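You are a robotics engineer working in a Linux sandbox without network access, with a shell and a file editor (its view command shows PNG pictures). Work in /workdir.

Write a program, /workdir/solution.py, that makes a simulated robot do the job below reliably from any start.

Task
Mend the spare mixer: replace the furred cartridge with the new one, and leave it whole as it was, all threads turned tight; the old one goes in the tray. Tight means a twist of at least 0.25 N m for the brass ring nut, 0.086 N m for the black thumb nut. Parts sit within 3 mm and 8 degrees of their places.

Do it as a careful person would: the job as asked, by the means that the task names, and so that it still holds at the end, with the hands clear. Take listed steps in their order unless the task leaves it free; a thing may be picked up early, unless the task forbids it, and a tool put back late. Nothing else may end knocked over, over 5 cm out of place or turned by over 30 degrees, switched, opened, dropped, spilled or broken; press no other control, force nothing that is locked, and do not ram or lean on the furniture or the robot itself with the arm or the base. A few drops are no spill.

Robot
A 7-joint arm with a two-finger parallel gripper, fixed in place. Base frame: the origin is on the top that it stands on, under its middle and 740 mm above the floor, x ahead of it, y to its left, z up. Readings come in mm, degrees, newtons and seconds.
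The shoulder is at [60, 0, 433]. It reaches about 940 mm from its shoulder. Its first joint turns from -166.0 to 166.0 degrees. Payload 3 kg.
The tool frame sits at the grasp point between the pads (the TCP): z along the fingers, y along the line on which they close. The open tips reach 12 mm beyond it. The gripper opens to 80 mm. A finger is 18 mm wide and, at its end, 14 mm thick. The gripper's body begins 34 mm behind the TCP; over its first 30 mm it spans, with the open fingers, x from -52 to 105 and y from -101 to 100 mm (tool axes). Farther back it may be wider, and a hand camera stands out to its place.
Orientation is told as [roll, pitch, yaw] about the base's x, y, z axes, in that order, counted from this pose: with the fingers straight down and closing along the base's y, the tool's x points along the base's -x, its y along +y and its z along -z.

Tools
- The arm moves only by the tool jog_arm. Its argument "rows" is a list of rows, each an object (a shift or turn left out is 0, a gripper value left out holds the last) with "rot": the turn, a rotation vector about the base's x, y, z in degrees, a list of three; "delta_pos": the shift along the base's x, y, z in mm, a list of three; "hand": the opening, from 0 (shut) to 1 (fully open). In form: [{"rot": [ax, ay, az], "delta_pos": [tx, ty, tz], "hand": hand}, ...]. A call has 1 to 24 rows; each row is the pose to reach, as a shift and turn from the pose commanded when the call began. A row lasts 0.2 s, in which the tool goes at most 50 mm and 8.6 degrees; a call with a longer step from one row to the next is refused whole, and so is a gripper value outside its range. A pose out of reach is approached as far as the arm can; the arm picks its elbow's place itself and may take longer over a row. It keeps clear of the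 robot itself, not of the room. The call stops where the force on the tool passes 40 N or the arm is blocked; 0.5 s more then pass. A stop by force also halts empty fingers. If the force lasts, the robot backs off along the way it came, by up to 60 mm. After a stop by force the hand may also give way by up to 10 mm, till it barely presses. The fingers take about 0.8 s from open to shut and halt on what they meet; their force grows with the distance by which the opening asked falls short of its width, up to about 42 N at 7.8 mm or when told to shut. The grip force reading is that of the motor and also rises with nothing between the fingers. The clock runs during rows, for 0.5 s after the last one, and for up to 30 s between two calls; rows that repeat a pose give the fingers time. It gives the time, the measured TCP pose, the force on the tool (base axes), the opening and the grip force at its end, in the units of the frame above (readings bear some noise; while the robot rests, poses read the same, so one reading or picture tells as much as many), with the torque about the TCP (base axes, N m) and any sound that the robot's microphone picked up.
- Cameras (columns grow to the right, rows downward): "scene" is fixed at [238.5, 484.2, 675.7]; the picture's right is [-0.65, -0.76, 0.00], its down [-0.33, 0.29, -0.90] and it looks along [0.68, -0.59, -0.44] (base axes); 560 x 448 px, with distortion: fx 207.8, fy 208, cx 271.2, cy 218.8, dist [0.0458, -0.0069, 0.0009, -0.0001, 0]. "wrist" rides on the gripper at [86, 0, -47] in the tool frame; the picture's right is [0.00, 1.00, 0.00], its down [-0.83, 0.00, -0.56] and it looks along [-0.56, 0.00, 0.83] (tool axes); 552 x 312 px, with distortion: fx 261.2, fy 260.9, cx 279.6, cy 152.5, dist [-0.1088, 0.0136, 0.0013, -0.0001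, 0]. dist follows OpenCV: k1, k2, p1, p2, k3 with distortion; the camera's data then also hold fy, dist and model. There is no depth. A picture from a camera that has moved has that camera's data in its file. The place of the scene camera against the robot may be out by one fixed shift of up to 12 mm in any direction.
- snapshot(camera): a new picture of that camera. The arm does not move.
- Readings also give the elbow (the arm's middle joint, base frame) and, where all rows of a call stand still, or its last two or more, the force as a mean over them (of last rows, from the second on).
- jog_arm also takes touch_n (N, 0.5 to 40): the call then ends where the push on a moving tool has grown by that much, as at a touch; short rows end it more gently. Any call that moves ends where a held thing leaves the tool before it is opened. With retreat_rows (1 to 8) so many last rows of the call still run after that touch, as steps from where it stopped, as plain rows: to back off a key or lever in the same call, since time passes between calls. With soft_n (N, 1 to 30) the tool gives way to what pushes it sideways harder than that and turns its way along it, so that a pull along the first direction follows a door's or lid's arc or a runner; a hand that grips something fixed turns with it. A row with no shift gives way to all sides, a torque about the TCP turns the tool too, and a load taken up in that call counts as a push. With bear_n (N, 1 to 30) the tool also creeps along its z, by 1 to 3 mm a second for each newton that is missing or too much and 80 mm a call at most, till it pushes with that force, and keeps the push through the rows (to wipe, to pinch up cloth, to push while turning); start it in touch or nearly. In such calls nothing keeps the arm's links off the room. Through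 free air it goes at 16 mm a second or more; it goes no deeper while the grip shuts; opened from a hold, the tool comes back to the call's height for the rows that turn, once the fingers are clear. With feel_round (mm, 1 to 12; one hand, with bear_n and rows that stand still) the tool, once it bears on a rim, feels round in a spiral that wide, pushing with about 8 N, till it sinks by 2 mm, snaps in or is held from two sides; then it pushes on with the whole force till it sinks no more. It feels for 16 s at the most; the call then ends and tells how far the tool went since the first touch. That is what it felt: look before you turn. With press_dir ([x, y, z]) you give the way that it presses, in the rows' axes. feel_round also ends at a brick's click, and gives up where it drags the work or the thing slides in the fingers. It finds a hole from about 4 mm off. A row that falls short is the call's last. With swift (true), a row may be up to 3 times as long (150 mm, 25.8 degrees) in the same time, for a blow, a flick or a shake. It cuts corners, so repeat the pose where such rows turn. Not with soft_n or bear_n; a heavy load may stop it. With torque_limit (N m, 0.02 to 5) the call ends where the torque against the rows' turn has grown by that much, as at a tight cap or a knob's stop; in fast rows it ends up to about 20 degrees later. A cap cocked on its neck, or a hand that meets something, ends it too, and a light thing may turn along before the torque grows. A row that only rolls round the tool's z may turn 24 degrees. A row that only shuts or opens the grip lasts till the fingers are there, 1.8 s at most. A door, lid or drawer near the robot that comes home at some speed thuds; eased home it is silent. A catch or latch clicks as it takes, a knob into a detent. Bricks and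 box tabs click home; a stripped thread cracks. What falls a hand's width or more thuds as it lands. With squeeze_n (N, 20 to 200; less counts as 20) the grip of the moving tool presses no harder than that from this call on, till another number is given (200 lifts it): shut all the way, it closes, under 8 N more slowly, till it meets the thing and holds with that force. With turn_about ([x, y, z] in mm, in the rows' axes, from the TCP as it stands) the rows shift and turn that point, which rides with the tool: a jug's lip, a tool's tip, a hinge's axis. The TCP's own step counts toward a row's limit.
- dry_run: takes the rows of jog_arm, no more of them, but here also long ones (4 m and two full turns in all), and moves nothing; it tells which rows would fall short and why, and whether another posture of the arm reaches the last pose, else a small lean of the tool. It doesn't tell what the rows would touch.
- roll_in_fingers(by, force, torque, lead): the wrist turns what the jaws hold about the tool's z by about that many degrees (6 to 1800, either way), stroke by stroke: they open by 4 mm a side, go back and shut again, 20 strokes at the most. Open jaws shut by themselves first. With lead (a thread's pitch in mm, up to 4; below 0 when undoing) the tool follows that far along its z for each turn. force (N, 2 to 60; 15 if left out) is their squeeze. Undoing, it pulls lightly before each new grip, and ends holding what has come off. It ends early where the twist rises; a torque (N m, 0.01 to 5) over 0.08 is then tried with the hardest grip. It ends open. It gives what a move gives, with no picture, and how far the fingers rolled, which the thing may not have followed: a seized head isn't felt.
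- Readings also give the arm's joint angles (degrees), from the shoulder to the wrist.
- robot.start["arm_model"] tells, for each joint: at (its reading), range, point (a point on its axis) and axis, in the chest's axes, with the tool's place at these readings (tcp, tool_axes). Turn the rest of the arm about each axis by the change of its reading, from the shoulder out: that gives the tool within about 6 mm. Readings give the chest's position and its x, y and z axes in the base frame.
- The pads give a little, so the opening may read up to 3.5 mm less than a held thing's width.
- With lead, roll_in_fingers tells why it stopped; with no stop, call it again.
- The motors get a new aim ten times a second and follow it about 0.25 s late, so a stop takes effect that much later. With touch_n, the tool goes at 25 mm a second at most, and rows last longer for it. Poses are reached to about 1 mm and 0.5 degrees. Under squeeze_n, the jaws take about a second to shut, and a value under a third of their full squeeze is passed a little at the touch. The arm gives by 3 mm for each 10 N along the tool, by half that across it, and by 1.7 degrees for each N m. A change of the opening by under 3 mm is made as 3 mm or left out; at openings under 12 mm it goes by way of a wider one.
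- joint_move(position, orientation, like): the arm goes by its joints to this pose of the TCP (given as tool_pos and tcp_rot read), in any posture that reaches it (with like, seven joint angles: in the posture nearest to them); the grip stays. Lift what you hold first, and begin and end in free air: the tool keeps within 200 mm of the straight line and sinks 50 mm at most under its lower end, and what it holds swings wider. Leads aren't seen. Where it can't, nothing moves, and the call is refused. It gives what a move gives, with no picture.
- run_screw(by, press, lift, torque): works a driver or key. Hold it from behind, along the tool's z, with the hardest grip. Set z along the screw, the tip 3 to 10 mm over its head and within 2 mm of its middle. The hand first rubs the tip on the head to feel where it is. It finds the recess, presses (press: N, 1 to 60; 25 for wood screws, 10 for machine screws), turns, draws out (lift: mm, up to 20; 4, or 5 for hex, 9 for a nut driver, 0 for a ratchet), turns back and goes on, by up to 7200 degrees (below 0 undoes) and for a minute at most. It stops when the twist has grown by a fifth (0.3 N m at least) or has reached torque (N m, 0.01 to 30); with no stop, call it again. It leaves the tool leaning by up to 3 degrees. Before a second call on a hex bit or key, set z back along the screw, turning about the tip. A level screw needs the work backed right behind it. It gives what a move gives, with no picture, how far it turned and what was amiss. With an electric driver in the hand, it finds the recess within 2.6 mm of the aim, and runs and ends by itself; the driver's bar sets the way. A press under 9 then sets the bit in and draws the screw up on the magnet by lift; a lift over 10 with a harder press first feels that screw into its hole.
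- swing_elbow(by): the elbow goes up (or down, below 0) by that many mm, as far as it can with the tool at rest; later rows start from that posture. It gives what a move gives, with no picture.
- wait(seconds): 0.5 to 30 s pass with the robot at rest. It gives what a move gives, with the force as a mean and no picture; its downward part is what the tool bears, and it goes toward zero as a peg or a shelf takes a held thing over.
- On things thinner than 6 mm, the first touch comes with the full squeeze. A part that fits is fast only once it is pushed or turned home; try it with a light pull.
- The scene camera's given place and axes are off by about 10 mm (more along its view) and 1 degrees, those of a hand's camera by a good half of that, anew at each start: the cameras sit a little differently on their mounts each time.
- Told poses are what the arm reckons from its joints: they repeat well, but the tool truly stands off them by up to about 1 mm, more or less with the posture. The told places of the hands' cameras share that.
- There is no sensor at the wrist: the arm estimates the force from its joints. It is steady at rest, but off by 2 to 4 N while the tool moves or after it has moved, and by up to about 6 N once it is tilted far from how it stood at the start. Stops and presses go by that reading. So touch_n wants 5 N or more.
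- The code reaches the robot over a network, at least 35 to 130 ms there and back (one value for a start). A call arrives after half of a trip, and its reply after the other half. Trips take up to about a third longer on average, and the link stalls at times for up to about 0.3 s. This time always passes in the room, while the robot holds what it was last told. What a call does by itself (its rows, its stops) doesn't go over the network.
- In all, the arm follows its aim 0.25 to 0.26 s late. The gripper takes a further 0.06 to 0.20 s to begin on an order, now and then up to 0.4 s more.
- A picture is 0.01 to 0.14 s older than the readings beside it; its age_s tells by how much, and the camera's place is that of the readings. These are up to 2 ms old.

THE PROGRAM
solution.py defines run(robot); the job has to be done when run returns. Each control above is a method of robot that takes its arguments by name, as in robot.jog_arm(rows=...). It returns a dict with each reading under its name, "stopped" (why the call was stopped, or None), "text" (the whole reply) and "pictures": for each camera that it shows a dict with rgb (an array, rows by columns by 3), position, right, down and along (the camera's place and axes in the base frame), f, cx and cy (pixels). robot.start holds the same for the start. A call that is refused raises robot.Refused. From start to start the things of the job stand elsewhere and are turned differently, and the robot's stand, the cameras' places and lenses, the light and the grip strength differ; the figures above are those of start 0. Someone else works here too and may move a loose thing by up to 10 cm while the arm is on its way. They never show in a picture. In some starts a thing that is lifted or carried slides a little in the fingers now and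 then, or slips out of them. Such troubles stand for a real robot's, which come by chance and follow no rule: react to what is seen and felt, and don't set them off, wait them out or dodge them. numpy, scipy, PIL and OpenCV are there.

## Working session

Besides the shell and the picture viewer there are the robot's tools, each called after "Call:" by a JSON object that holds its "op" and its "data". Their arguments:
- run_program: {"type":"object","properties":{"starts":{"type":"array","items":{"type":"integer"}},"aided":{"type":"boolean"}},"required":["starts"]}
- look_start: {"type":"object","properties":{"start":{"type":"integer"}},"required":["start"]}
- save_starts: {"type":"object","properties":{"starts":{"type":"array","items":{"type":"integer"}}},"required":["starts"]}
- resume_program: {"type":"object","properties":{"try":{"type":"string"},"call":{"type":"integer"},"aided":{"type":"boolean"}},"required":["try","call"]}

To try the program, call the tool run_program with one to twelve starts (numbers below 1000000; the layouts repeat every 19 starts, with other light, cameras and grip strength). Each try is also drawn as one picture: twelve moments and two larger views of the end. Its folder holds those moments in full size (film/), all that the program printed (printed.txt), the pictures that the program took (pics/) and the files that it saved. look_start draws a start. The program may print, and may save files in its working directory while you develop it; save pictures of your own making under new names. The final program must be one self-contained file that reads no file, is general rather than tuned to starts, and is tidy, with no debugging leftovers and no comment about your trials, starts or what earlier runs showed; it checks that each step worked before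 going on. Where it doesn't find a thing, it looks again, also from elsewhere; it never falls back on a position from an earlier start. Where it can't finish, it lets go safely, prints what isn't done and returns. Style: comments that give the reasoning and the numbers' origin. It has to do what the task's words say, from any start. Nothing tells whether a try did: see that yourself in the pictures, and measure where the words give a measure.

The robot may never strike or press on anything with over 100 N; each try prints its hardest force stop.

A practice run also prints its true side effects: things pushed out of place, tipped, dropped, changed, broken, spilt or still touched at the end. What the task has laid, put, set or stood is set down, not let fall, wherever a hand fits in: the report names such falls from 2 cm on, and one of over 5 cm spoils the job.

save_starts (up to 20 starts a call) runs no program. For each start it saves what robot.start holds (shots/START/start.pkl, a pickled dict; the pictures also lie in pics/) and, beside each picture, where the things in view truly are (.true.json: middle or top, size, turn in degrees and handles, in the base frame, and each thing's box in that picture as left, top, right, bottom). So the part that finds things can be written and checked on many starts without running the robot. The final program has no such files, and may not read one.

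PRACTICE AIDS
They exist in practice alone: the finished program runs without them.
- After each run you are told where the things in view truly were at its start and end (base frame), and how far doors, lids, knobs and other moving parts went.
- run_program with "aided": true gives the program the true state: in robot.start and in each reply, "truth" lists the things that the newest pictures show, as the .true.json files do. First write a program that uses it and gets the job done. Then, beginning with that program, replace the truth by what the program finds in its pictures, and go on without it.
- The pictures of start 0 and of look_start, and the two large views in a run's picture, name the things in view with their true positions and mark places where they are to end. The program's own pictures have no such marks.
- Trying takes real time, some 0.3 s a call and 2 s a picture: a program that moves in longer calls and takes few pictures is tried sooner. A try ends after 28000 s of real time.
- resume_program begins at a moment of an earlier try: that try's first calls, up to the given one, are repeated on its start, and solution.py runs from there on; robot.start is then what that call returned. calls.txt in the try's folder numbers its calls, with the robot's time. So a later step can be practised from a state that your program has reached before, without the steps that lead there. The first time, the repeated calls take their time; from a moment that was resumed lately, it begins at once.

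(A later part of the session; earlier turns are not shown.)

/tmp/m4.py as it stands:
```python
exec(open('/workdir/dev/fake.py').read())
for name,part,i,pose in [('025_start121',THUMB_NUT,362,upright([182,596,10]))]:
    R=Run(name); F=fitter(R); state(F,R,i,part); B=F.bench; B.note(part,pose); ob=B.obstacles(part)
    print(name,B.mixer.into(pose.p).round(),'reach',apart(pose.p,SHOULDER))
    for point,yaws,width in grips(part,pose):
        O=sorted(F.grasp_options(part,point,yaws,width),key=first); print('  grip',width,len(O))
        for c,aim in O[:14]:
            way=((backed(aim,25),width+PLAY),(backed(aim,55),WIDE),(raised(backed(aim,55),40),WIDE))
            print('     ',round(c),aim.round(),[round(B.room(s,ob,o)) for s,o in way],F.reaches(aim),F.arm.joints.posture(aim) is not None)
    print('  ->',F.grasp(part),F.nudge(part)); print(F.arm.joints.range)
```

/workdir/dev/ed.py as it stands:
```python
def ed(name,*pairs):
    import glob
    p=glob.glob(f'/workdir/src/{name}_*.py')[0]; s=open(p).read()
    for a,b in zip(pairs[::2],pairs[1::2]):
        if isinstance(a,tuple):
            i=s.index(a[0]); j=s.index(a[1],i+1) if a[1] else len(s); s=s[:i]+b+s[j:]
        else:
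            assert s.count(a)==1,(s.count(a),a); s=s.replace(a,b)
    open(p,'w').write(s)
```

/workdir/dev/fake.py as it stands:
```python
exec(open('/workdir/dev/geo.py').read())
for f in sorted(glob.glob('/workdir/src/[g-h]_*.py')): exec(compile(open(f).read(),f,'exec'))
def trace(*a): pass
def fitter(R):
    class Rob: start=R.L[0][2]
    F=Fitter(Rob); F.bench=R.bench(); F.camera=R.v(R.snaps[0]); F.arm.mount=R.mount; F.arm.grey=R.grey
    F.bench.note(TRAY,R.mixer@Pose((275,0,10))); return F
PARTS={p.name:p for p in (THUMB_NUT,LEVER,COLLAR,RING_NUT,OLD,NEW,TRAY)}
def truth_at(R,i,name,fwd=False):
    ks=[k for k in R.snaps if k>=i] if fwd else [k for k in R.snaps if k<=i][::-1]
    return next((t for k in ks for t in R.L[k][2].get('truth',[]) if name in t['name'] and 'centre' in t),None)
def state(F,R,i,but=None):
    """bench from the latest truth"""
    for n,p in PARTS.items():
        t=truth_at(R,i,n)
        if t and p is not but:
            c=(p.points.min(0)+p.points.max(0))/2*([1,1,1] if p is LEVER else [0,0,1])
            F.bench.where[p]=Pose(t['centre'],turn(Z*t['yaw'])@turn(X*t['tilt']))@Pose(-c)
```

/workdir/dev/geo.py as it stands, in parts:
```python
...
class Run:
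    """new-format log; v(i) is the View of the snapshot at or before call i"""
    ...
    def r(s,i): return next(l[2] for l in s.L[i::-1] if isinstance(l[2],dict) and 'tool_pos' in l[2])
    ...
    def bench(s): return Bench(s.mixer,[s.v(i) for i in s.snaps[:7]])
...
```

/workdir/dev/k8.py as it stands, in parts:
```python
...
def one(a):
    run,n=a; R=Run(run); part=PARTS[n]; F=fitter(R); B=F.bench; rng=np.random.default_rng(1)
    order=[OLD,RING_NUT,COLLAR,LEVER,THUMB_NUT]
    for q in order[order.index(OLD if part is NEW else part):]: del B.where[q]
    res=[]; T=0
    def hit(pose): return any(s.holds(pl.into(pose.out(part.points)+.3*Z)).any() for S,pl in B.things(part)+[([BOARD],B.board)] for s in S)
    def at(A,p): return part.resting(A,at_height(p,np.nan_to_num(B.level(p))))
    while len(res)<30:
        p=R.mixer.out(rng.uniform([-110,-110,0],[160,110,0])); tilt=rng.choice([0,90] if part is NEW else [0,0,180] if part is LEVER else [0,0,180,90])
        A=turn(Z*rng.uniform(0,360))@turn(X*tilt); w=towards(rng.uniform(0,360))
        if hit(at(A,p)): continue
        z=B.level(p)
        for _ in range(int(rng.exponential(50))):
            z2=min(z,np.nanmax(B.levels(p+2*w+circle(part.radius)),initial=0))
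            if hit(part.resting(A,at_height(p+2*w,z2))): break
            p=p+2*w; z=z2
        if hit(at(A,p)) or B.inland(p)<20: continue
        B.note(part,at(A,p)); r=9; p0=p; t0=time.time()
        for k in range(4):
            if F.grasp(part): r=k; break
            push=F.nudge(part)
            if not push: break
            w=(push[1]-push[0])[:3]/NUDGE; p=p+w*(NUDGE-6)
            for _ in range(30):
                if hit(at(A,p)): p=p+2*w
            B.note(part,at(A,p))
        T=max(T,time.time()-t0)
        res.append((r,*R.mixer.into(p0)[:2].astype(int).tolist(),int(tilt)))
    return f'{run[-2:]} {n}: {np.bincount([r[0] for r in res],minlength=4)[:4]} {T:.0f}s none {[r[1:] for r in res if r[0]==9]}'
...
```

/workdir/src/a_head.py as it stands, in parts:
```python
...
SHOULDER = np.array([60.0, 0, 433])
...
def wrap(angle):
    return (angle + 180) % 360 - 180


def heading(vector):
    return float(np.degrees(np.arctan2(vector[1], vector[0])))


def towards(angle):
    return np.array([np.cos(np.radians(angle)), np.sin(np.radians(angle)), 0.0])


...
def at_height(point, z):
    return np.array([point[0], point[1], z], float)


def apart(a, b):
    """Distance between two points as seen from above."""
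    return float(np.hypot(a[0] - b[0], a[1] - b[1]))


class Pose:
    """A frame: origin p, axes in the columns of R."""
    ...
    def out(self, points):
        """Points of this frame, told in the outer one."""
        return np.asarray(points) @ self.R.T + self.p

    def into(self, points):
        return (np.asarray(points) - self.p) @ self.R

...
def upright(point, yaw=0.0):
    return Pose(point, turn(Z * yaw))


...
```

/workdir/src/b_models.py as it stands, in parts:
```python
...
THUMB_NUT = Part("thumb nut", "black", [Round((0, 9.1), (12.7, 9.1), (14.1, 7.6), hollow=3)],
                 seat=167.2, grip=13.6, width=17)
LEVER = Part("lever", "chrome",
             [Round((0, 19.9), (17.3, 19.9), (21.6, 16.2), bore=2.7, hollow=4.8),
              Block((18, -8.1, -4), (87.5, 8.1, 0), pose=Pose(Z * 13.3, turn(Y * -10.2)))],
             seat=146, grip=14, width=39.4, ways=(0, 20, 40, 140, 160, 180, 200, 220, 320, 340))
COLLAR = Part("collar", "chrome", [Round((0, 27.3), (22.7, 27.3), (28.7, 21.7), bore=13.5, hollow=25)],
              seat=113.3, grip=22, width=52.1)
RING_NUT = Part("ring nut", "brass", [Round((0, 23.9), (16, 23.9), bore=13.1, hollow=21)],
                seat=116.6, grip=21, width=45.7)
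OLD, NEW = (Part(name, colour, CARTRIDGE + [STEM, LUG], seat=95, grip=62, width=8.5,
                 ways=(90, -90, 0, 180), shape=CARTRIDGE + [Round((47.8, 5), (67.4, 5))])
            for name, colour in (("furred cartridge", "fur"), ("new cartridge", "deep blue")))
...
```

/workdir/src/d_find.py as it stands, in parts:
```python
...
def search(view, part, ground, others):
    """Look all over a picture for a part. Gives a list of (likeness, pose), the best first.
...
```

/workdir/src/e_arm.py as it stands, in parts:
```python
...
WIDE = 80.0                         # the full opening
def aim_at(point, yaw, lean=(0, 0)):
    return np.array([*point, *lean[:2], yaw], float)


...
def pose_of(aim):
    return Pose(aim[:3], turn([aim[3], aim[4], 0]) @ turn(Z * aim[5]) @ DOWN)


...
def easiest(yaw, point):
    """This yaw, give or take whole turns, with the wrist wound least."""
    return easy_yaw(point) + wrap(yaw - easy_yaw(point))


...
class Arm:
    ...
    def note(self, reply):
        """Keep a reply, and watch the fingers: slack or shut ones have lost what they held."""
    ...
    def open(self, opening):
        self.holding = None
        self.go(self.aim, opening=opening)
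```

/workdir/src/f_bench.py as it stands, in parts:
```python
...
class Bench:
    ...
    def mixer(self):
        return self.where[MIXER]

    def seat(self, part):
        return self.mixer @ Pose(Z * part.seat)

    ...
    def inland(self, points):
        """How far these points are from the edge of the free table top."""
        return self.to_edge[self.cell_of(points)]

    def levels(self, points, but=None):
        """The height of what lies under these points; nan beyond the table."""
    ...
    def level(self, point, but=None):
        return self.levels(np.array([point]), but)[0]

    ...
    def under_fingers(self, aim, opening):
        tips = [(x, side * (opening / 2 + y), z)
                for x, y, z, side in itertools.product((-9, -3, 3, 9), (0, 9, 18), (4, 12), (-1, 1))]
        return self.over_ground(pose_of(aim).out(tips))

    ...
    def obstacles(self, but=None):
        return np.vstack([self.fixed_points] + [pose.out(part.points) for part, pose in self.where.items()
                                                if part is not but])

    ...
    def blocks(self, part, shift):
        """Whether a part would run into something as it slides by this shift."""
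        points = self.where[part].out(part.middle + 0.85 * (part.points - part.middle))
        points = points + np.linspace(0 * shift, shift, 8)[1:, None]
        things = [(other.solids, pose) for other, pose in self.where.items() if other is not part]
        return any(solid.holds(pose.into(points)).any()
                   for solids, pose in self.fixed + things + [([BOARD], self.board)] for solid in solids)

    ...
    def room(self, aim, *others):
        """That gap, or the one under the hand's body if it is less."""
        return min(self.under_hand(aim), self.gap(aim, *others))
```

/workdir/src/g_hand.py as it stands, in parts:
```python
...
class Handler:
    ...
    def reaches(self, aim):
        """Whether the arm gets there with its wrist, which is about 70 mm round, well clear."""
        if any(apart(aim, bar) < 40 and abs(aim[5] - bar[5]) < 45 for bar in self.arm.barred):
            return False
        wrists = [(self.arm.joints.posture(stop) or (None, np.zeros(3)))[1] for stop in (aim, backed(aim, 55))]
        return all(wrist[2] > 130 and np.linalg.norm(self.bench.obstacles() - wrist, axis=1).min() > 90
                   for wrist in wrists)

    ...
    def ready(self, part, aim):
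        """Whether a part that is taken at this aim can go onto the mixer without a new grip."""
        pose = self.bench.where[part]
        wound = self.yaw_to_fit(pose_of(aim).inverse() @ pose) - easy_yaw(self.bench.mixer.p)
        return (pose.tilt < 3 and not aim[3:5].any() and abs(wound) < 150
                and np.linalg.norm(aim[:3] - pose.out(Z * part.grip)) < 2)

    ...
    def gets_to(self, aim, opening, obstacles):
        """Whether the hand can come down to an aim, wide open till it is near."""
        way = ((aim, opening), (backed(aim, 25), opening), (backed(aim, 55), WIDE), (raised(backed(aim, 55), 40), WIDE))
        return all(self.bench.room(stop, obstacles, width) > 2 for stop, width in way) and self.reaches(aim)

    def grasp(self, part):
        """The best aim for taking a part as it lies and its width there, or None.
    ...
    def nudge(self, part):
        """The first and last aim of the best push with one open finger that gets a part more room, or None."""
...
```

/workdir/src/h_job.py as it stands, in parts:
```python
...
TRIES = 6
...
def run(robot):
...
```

```bash
cd /workdir && cat > /tmp/e1.py <<'EOF'
import sys; sys.path.insert(0,'/workdir/dev')
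from ed import ed
ed('g','''NUDGE = 70.0        # the length of a push; it takes a part from the middle of the plinth over its side
''','''NUDGES = 70, 45, 24 # lengths of a push; the longest takes a part from the middle of the plinth over its side
''',
('        options = []\n        for bearing in bench.mixer.yaw','    def get_at'),'''        hands = list(itertools.product((0, -0.6, 0.6), range(0, 360, 45), (-32, -20, 0, 20, 33, 45), (-1, 1)))
        options = []
        for bearing, length in itertools.product(bench.mixer.yaw + np.arange(0, 360, 15), NUDGES):
            push = length * towards(bearing)
            if bench.inland(middle + push) >= min(50, bench.inland(middle)) and not bench.blocks(part, push):
                freedom = cdist([(middle + push)[:2]], obstacles[:, :2]).min() + length
                options += [(10 * abs(hand[0]) + hand[1] % 90 + abs(hand[2]) / 3 - freedom, push, *hand) for hand in hands]
        for _, push, aside, angle, swing, side in sorted(options, key=first):
            track = upright(at_height(middle, bulk[:, 2].min() + 4 + abs(swing) / 10), heading(push))
            tip = track.out([track.into(bulk)[:, 0].min() - 14, aside * part.radius, 0])
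            aim = aim_at(tip, easiest(track.yaw + angle, tip), swing * towards(track.yaw + angle + 90))
            aim[:3] -= pose_of(aim).R @ [0, side * (WIDE / 2 + 7), 12]
            way = np.linspace(aim, aim + aim_at(push, 0), 6)
            if (all(bench.room(stop, obstacles, WIDE) > 1.5 and bench.under_fingers(stop, WIDE) > 1.5 for stop in way)
                    and self.gets_to(aim, WIDE, bench.obstacles()) and self.reaches(way[-1])):
                return aim, way[-1]
        return None

''','''        for _ in range(4):
            if grasp :=''','''        for _ in range(TRIES):
            if grasp :=''','''SURE = 0.42 ''','''TRIES = 6
SURE = 0.42 ''')
ed('h','TRIES = 6\n','')
EOF
python /tmp/e1.py; time python /tmp/m4.py | grep -A3 -e '->'; sed -i 's|w=(push\[1\]-push\[0\])\[:3\]/NUDGE; p=p+w\*(NUDGE-6)|w=(push[1]-push[0])[:3]; n_=np.linalg.norm(w); w=w/n_; p=p+w*(n_-7)|; s/for k in range(4)/for k in range(6)/' dev/k8.py; time python dev/k8.py 025_start121 025_start127
```

```text
  -> None (array([113.25092949, 581.70570908,  27.27631145, -19.30978365,
        -5.20886314, 105.09635914]), array([136.42266987, 587.95634485,  27.27631145, -19.30978365,
        -5.20886314, 105.09635914]))
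[[-164.  164.]
21 thumb nut: [21  6  1  0] 39s none [(36, 13, 90), (-38, -2, 0)]
21 lever: [25  5  0  0] 2s none []
21 collar: [27  2  1  0] 4s none []
21 ring nut: [24  3  2  0] 136s none [(433, 232, 90)]
21 new cartridge: [25  5  0  0] 1s none []
27 thumb nut: [24  3  1  0] 38s none [(76, 16, 180), (224, 3, 90)]
27 lever: [27  3  0  0] 3s none []
27 collar: [25  5  0  0] 6s none []
27 ring nut: [27  3  0  0] 2s none []
27 new cartridge: [20  8  0  2] 7s none []
real	0m9.552s
user	0m9.472s
sys	0m0.279s

real	3m50.948s
user	7m17.542s
sys	0m0.812s
```

```bash
cd /workdir && cat > dev/m11.py <<'EOF'
"""mover Monte Carlo: parked part shifted by up to 100 mm; can it be got ready?"""
exec(open('/workdir/dev/fake.py').read())
from multiprocessing import Pool
import re
def one(run):
    R=Run(run.split('/')[-1]); F=fitter(R); B=F.bench; rng=np.random.default_rng(1); T=open(run+'/trace.txt').read(); out=[]; n=0
    for nm in ('tray','new cartridge'):
        t=truth_at(R,0,nm if nm!='tray' else 'tray',True); B.where[PARTS[nm]]=upright(at_height(t['centre'],t['foot_top_z'][0]),t['yaw'])
    for nm,p in PARTS.items():
        m=re.search(r'down '+nm+r' \[.*\] \S+ \[(.*)\]',T)
        if m: B.where[p]=upright([float(x) for x in m[1].split()],float(re.search(r'put '+nm+r' \[(.*)\]',T)[1].split()[5]))
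    for part in (NEW,RING_NUT,COLLAR,LEVER,THUMB_NUT):
        home=B.where[part]; k=0
        while k<5:
            pose=Pose(rng.uniform(50,100)*towards(rng.uniform(0,360)))@home; pose.p[2]=B.level(pose.p); P=pose.out(part.points)
            if pose.p[2] not in (0,10) or np.ptp(B.levels(P))!=0 or cdist(P[:,:2],B.obstacles(part)[B.obstacles(part)[:,2]<60,:2]).min()<8 or B.inland(P).min()<20: continue
            k+=1; n+=1; B.note(part,pose); how=''
            for _ in range(6):
                g=F.grasp(part)
                if g: how+='R' if F.ready(part,g[0]) else 'g'; break
                push=F.nudge(part)
                if not push: how+='X'; break
                w=(push[1]-push[0])[:3]; L=np.linalg.norm(w); q=B.where[part].p+w*(L-7)/L; B.note(part,Pose(at_height(q,np.nan_to_num(B.level(q))),pose.R)); how+='n'
            if how not in 'Rg': out.append((part.name[:5],how,*B.mixer.into(pose.p)[:2].astype(int).tolist(),int(apart(pose.p,SHOULDER))))
        B.note(part,B.seat(part))
    return run[-3:],n,out
for s in Pool(2).map(one,sorted(glob.glob('/workdir/runs/'+sys.argv[1])),1): print(*s)
EOF
time timeout 570 python dev/m11.py '025*'
```

```text
117 25 []
118 25 []
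119 25 []
120 25 []
121 25 []
122 25 []
123 25 []
124 25 []
125 25 [('ring ', 'nnng', 142, 0, 520)]
126 25 []
127 25 []
128 25 []
real	1m19.034s
user	2m25.358s
sys	0m0.959s
```

```bash
cd /workdir && cat > /tmp/m12.py <<'EOF'
exec(open('/workdir/dev/fake.py').read())
import re
for run in sorted(glob.glob('/workdir/runs/02[15]_*')):
    R=Run(run.split('/')[-1]); T=open(run+'/trace.txt').read(); row=[]
    for nm,key in (('new cartridge','new cartridge'),('ring nut','new cartridge'),('lever','lever'),('thumb nut','lever')):
        m=re.findall(r'(?m)^(\d+) \S+ seated '+nm+r' (\S+) \((.*)\) \[(.*)\] (\S+) (\S+)',T)
        if m: i=int(m[-1][0]); row.append(f"{wrap(truth_at(R,i,key)['yaw']-truth_at(R,i,'spare mixer')['yaw']):3.0f}"+(f"({float(m[-1][5]):4.1f})" if nm==key else ''))
    lows=[len(re.findall('lower '+nm,T)) for nm in ('new','ring','collar','lever','thumb')]
    S=[re.findall(r'seated '+nm+r' (\S+) \((\S+) (\S+)\) \[\S+ \S+ (\S+)\] (\S+)',T)[-1:] for nm in ('new cartridge','ring nut','collar','lever','thumb nut')]
    print(run[-3:],*row,lows,'reach',T.count('out of reach'),'|',*[f"{float(s[0][0])*max(float(s[0][1]),float(s[0][2])):.2f}/{float(s[0][3]):.1f}/{float(s[0][4]):.0f}" for s in S if s])
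EOF
python /tmp/m12.py
```

```text
t80 [1, 1, 1, 1, 1] reach 0 |
t81 [2, 1, 1, 1, 1] reach 0 |
t82 [3, 1, 1, 1, 1] reach 0 |
t83 [1, 1, 1, 5, 2] reach 0 |
t84 [1, 1, 1, 1, 1] reach 0 |
t85 [1, 1, 1, 1, 1] reach 0 |
t86 [1, 1, 3, 1, 1] reach 0 |
t87 [1, 1, 1, 2, 7] reach 0 |
t88 [1, 1, 1, 1, 1] reach 0 |
t89 [1, 2, 1, 1, 1] reach 0 |
t90 [1, 1, 1, 1, 0] reach 9 |
t91 [1, 1, 1, 2, 1] reach 0 |
117  -1( 2.4)   0  -1(-0.3)  -4 [1, 1, 1, 1, 1] reach 0 | 0.68/-0.4/1 0.82/-0.5/1 0.83/-0.4/0 0.89/0.2/2 0.85/-0.1/0
118   0( 0.9)  -1  -1(-0.4)  -1 [1, 1, 1, 1, 3] reach 0 | 0.68/-0.8/0 0.84/-0.5/2 0.84/-0.1/0 0.84/0.0/3 0.88/-0.4/0
119   1( 1.6)   0   1( 0.7)   2 [1, 1, 1, 1, 1] reach 0 | 0.72/-0.3/1 0.81/-0.9/1 0.82/-0.3/0 0.90/-0.1/3 0.91/0.2/0
120   0( 2.2)   0   0( 0.3)   1 [1, 1, 1, 1, 1] reach 0 | 0.71/-0.9/0 0.83/-0.7/1 0.87/-0.1/0 0.90/0.2/3 0.91/0.2/0
121   0( 2.5)  -1  -1(-0.5) [1, 1, 1, 1, 0] reach 0 | 0.70/-0.6/1 0.85/-0.8/2 0.86/-0.3/1 0.87/-0.0/3
122   1( 3.7)   1   0( 0.4)   0 [1, 1, 1, 1, 3] reach 0 | 0.63/-0.7/1 0.79/-0.7/1 0.82/-0.3/0 0.88/-0.1/3 0.89/0.1/0
123   0( 2.3)   0   0(-0.2)   1 [1, 1, 1, 1, 1] reach 0 | 0.65/-0.8/1 0.88/-0.5/1 0.81/-0.5/0 0.87/-0.2/3 0.88/-0.2/0
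124  -1( 0.8)  -1  -1(-0.8)   0 [1, 1, 1, 1, 1] reach 0 | 0.71/-0.7/0 0.81/-0.4/0 0.83/0.1/0 0.84/0.0/3 0.84/0.5/0
125   1( 1.3)   0   0( 0.3)   0 [1, 1, 1, 1, 1] reach 0 | 0.66/-0.4/1 0.74/-0.0/2 0.84/0.0/0 0.88/0.3/2 0.83/0.2/0
126   1( 3.5)   1   1( 0.7)  -1 [1, 1, 1, 1, 1] reach 0 | 0.71/-0.7/0 0.83/-0.2/1 0.90/0.1/0 0.96/0.4/3 0.89/-0.1/0
127   0( 2.2)   0   0(-0.3)   0 [1, 1, 1, 1, 1] reach 0 | 0.75/-0.8/0 0.84/-0.6/3 0.89/-0.3/0 0.92/-0.1/3 0.86/0.3/1
128   0( 3.7)   0   0( 0.2)  -2 [1, 1, 1, 1, 1] reach 0 | 0.74/-1.3/0 0.80/-0.9/1 0.88/-0.3/0 0.91/-0.0/3 0.90/-0.1/0
```

```bash
cd /workdir && grep -l crack runs/*/trace.txt; cat runs/02*/trace.txt | grep -o "heard: [a-z, ]*" | sort | uniq -c; cat > /tmp/m13.py <<'EOF'
exec(open('/workdir/dev/fake.py').read())
import re
for run in sorted(glob.glob('/workdir/runs/02[15]_*')):
    R=Run(run.split('/')[-1]); T=open(run+'/trace.txt').read(); row=[]
    rolls=[i for i,l in enumerate(R.L) if l[0]=='roll_in_fingers']
    for nm in ('ring nut','thumb nut'):
        m=re.findall(r'(?m)^(\d+) \S+ lower '+nm,T)
        if not m: continue
        i=int(m[-1]); j=next(k for k in rolls if k>i); a=truth_at(R,i,nm); b=truth_at(R,j,nm,True); r=R.L[j][2]
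        tw=[k for k in range(i,j) if R.L[k][0]=='jog_arm' and len(R.L[k][1]['rows'])==13]
        row.append(f"{wrap(a['yaw']-b['yaw']):4.0f} n{len(tw)} Tz {[R.L[k][2]['ft_torque'][2] for k in tw[-3:]]} g{R.L[tw[-1]][2]['grip_force']:.0f} rolled {r['fingers rolled']:.0f}")
    print(run[-3:],*row,sep=' | ')
print(r['text'])
EOF
python /tmp/m13.py
```

```text
     63 heard: pop
     43 heard: snap
      2 heard: snap 
      3 heard: thud
     56 heard: thud 
      1 heard: thud, thud
t80 |   14 n5 Tz [-0.09, 0.08, -0.25] g32 rolled 16 |   21 n5 Tz [0.04, -0.06, 0.06] g32 rolled 1
t81 |   13 n5 Tz [0.04, 0.1, 0.65] g27 rolled 1 |   20 n5 Tz [0.05, 0.07, 0.19] g29 rolled 2
t82 |   13 n5 Tz [0.19, 0.22, 0.49] g38 rolled 17 |   21 n5 Tz [0.03, 0.23, 0.22] g38 rolled 13
t83 |   13 n5 Tz [-0.08, 0.13, 0.14] g30 rolled 1 |   21 n5 Tz [0.05, 0.06, 0.23] g33 rolled 2
t84 |   14 n5 Tz [0.07, 0.03, 0.62] g32 rolled 2 |   24 n5 Tz [0.06, -0.02, 0.27] g38 rolled 1
t85 |   14 n5 Tz [-0.15, -0.12, -0.11] g32 rolled 1 |   22 n5 Tz [-0.23, -0.27, -0.23] g33 rolled 2
t86 |   13 n5 Tz [-0.07, 0.11, -0.11] g27 rolled 1 |   20 n5 Tz [0.05, 0.13, 0.42] g32 rolled 1
t87 |   16 n5 Tz [0.23, 0.19, 0.43] g44 rolled 21 |   25 n5 Tz [0.1, 0.13, 0.08] g44 rolled 2
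t88 |   11 n5 Tz [-0.08, 0.14, 0.33] g33 rolled 17 |   22 n5 Tz [0.06, -0.04, -0.02] g33 rolled 2
t89 |   12 n5 Tz [0.09, 0.1, 0.4] g32 rolled 17 |   21 n5 Tz [0.12, 0.22, 0.36] g32 rolled 2
t90 |   13 n5 Tz [0.21, 0.11, 0.17] g33 rolled 22
t91 |   15 n5 Tz [0.07, 0.0, 0.62] g35 rolled 1 |   22 n5 Tz [0.08, -0.02, 0.14] g35 rolled 2
117 |   15 n5 Tz [0.2, 0.05, 0.14] g27 rolled 2 |   19 n5 Tz [0.03, 0.11, 0.0] g29 rolled 2
118 |  120 n5 Tz [0.06, 0.03, 0.7] g37 rolled 2 |   28 n5 Tz [0.05, 0.05, 0.21] g37 rolled 2
119 |   17 n5 Tz [0.06, 0.03, 0.58] g44 rolled 11 |   28 n5 Tz [-0.04, -0.11, 0.08] g45 rolled 13
120 |   14 n5 Tz [0.08, -0.03, 0.21] g32 rolled 1 |   18 n5 Tz [-0.03, -0.04, 0.13] g35 rolled 2
121 |   16 n5 Tz [-0.06, 0.01, 0.17] g36 rolled 2
122 |   15 n5 Tz [0.25, -0.11, 0.31] g37 rolled 151 |   23 n5 Tz [0.08, 0.2, 0.24] g39 rolled 2
123 |   12 n5 Tz [0.21, 0.12, 0.41] g31 rolled 2 |   21 n5 Tz [0.15, 0.2, 0.22] g34 rolled 22
124 |   14 n5 Tz [0.32, 0.3, 0.46] g32 rolled 2 |   24 n5 Tz [0.21, 0.15, 0.27] g32 rolled 2
125 |   78 n5 Tz [0.27, 0.2, 0.51] g36 rolled 272 |   29 n5 Tz [0.2, 0.2, 0.18] g38 rolled 2
126 |   18 n5 Tz [0.08, 0.04, -0.4] g33 rolled 1 |   26 n5 Tz [0.06, 0.16, 0.24] g38 rolled 2
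127 |  122 n5 Tz [0.08, -0.03, 0.46] g42 rolled 1 |   30 n5 Tz [-0.1, -0.18, 0.04] g42 rolled 2
128 |   85 n5 Tz [-0.14, 0.01, -0.13] g27 rolled 55 |   22 n5 Tz [-0.21, -0.31, -0.06] g29 rolled 13
time_s: 683.8
tool_pos: [502.6, 162.8, 181.1]
tcp_rot: [-0.1, -0.2, 69.1]
contact_force: [-0.3, -1.2, -1.1]
mean force: [-0.35, -1.07, -1.07]
ft_torque: [0.07, -0.04, -0.14]
opening: 27.8
grip_force: 0.1
joint angles: [38.9, 16.6, -16.8, 142.4, 13.0, 22.0, -58.4]
elbow: [204.1, 86.0, 713.0]
chest position: [-0.1, -0.1, 433.1]
chest axes: [[1.0, 0.0, 0.0], [0.0, 1.0, 0.0], [0.0, 0.0, 1.0]]
fingers rolled: 13.0
strokes: 2
stopped: the twist at the wrist rose to the torque asked for
```

```bash
cd /workdir && wc -l src/*.py && cat /tmp/m13.py
```

```text
   198 src/a_head.py
   109 src/b_models.py
   179 src/c_fit.py
   232 src/d_find.py
   224 src/e_arm.py
   178 src/f_bench.py
   511 src/g_hand.py
   348 src/h_job.py
  1979 total
exec(open('/workdir/dev/fake.py').read())
import re
for run in sorted(glob.glob('/workdir/runs/02[15]_*')):
    R=Run(run.split('/')[-1]); T=open(run+'/trace.txt').read(); row=[]
    rolls=[i for i,l in enumerate(R.L) if l[0]=='roll_in_fingers']
    for nm in ('ring nut','thumb nut'):
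        m=re.findall(r'(?m)^(\d+) \S+ lower '+nm,T)
        if not m: continue
        i=int(m[-1]); j=next(k for k in rolls if k>i); a=truth_at(R,i,nm); b=truth_at(R,j,nm,True); r=R.L[j][2]
        tw=[k for k in range(i,j) if R.L[k][0]=='jog_arm' and len(R.L[k][1]['rows'])==13]
        row.append(f"{wrap(a['yaw']-b['yaw']):4.0f} n{len(tw)} Tz {[R.L[k][2]['ft_torque'][2] for k in tw[-3:]]} g{R.L[tw[-1]][2]['grip_force']:.0f} rolled {r['fingers rolled']:.0f}")
    print(run[-3:],*row,sep=' | ')
print(r['text'])
```

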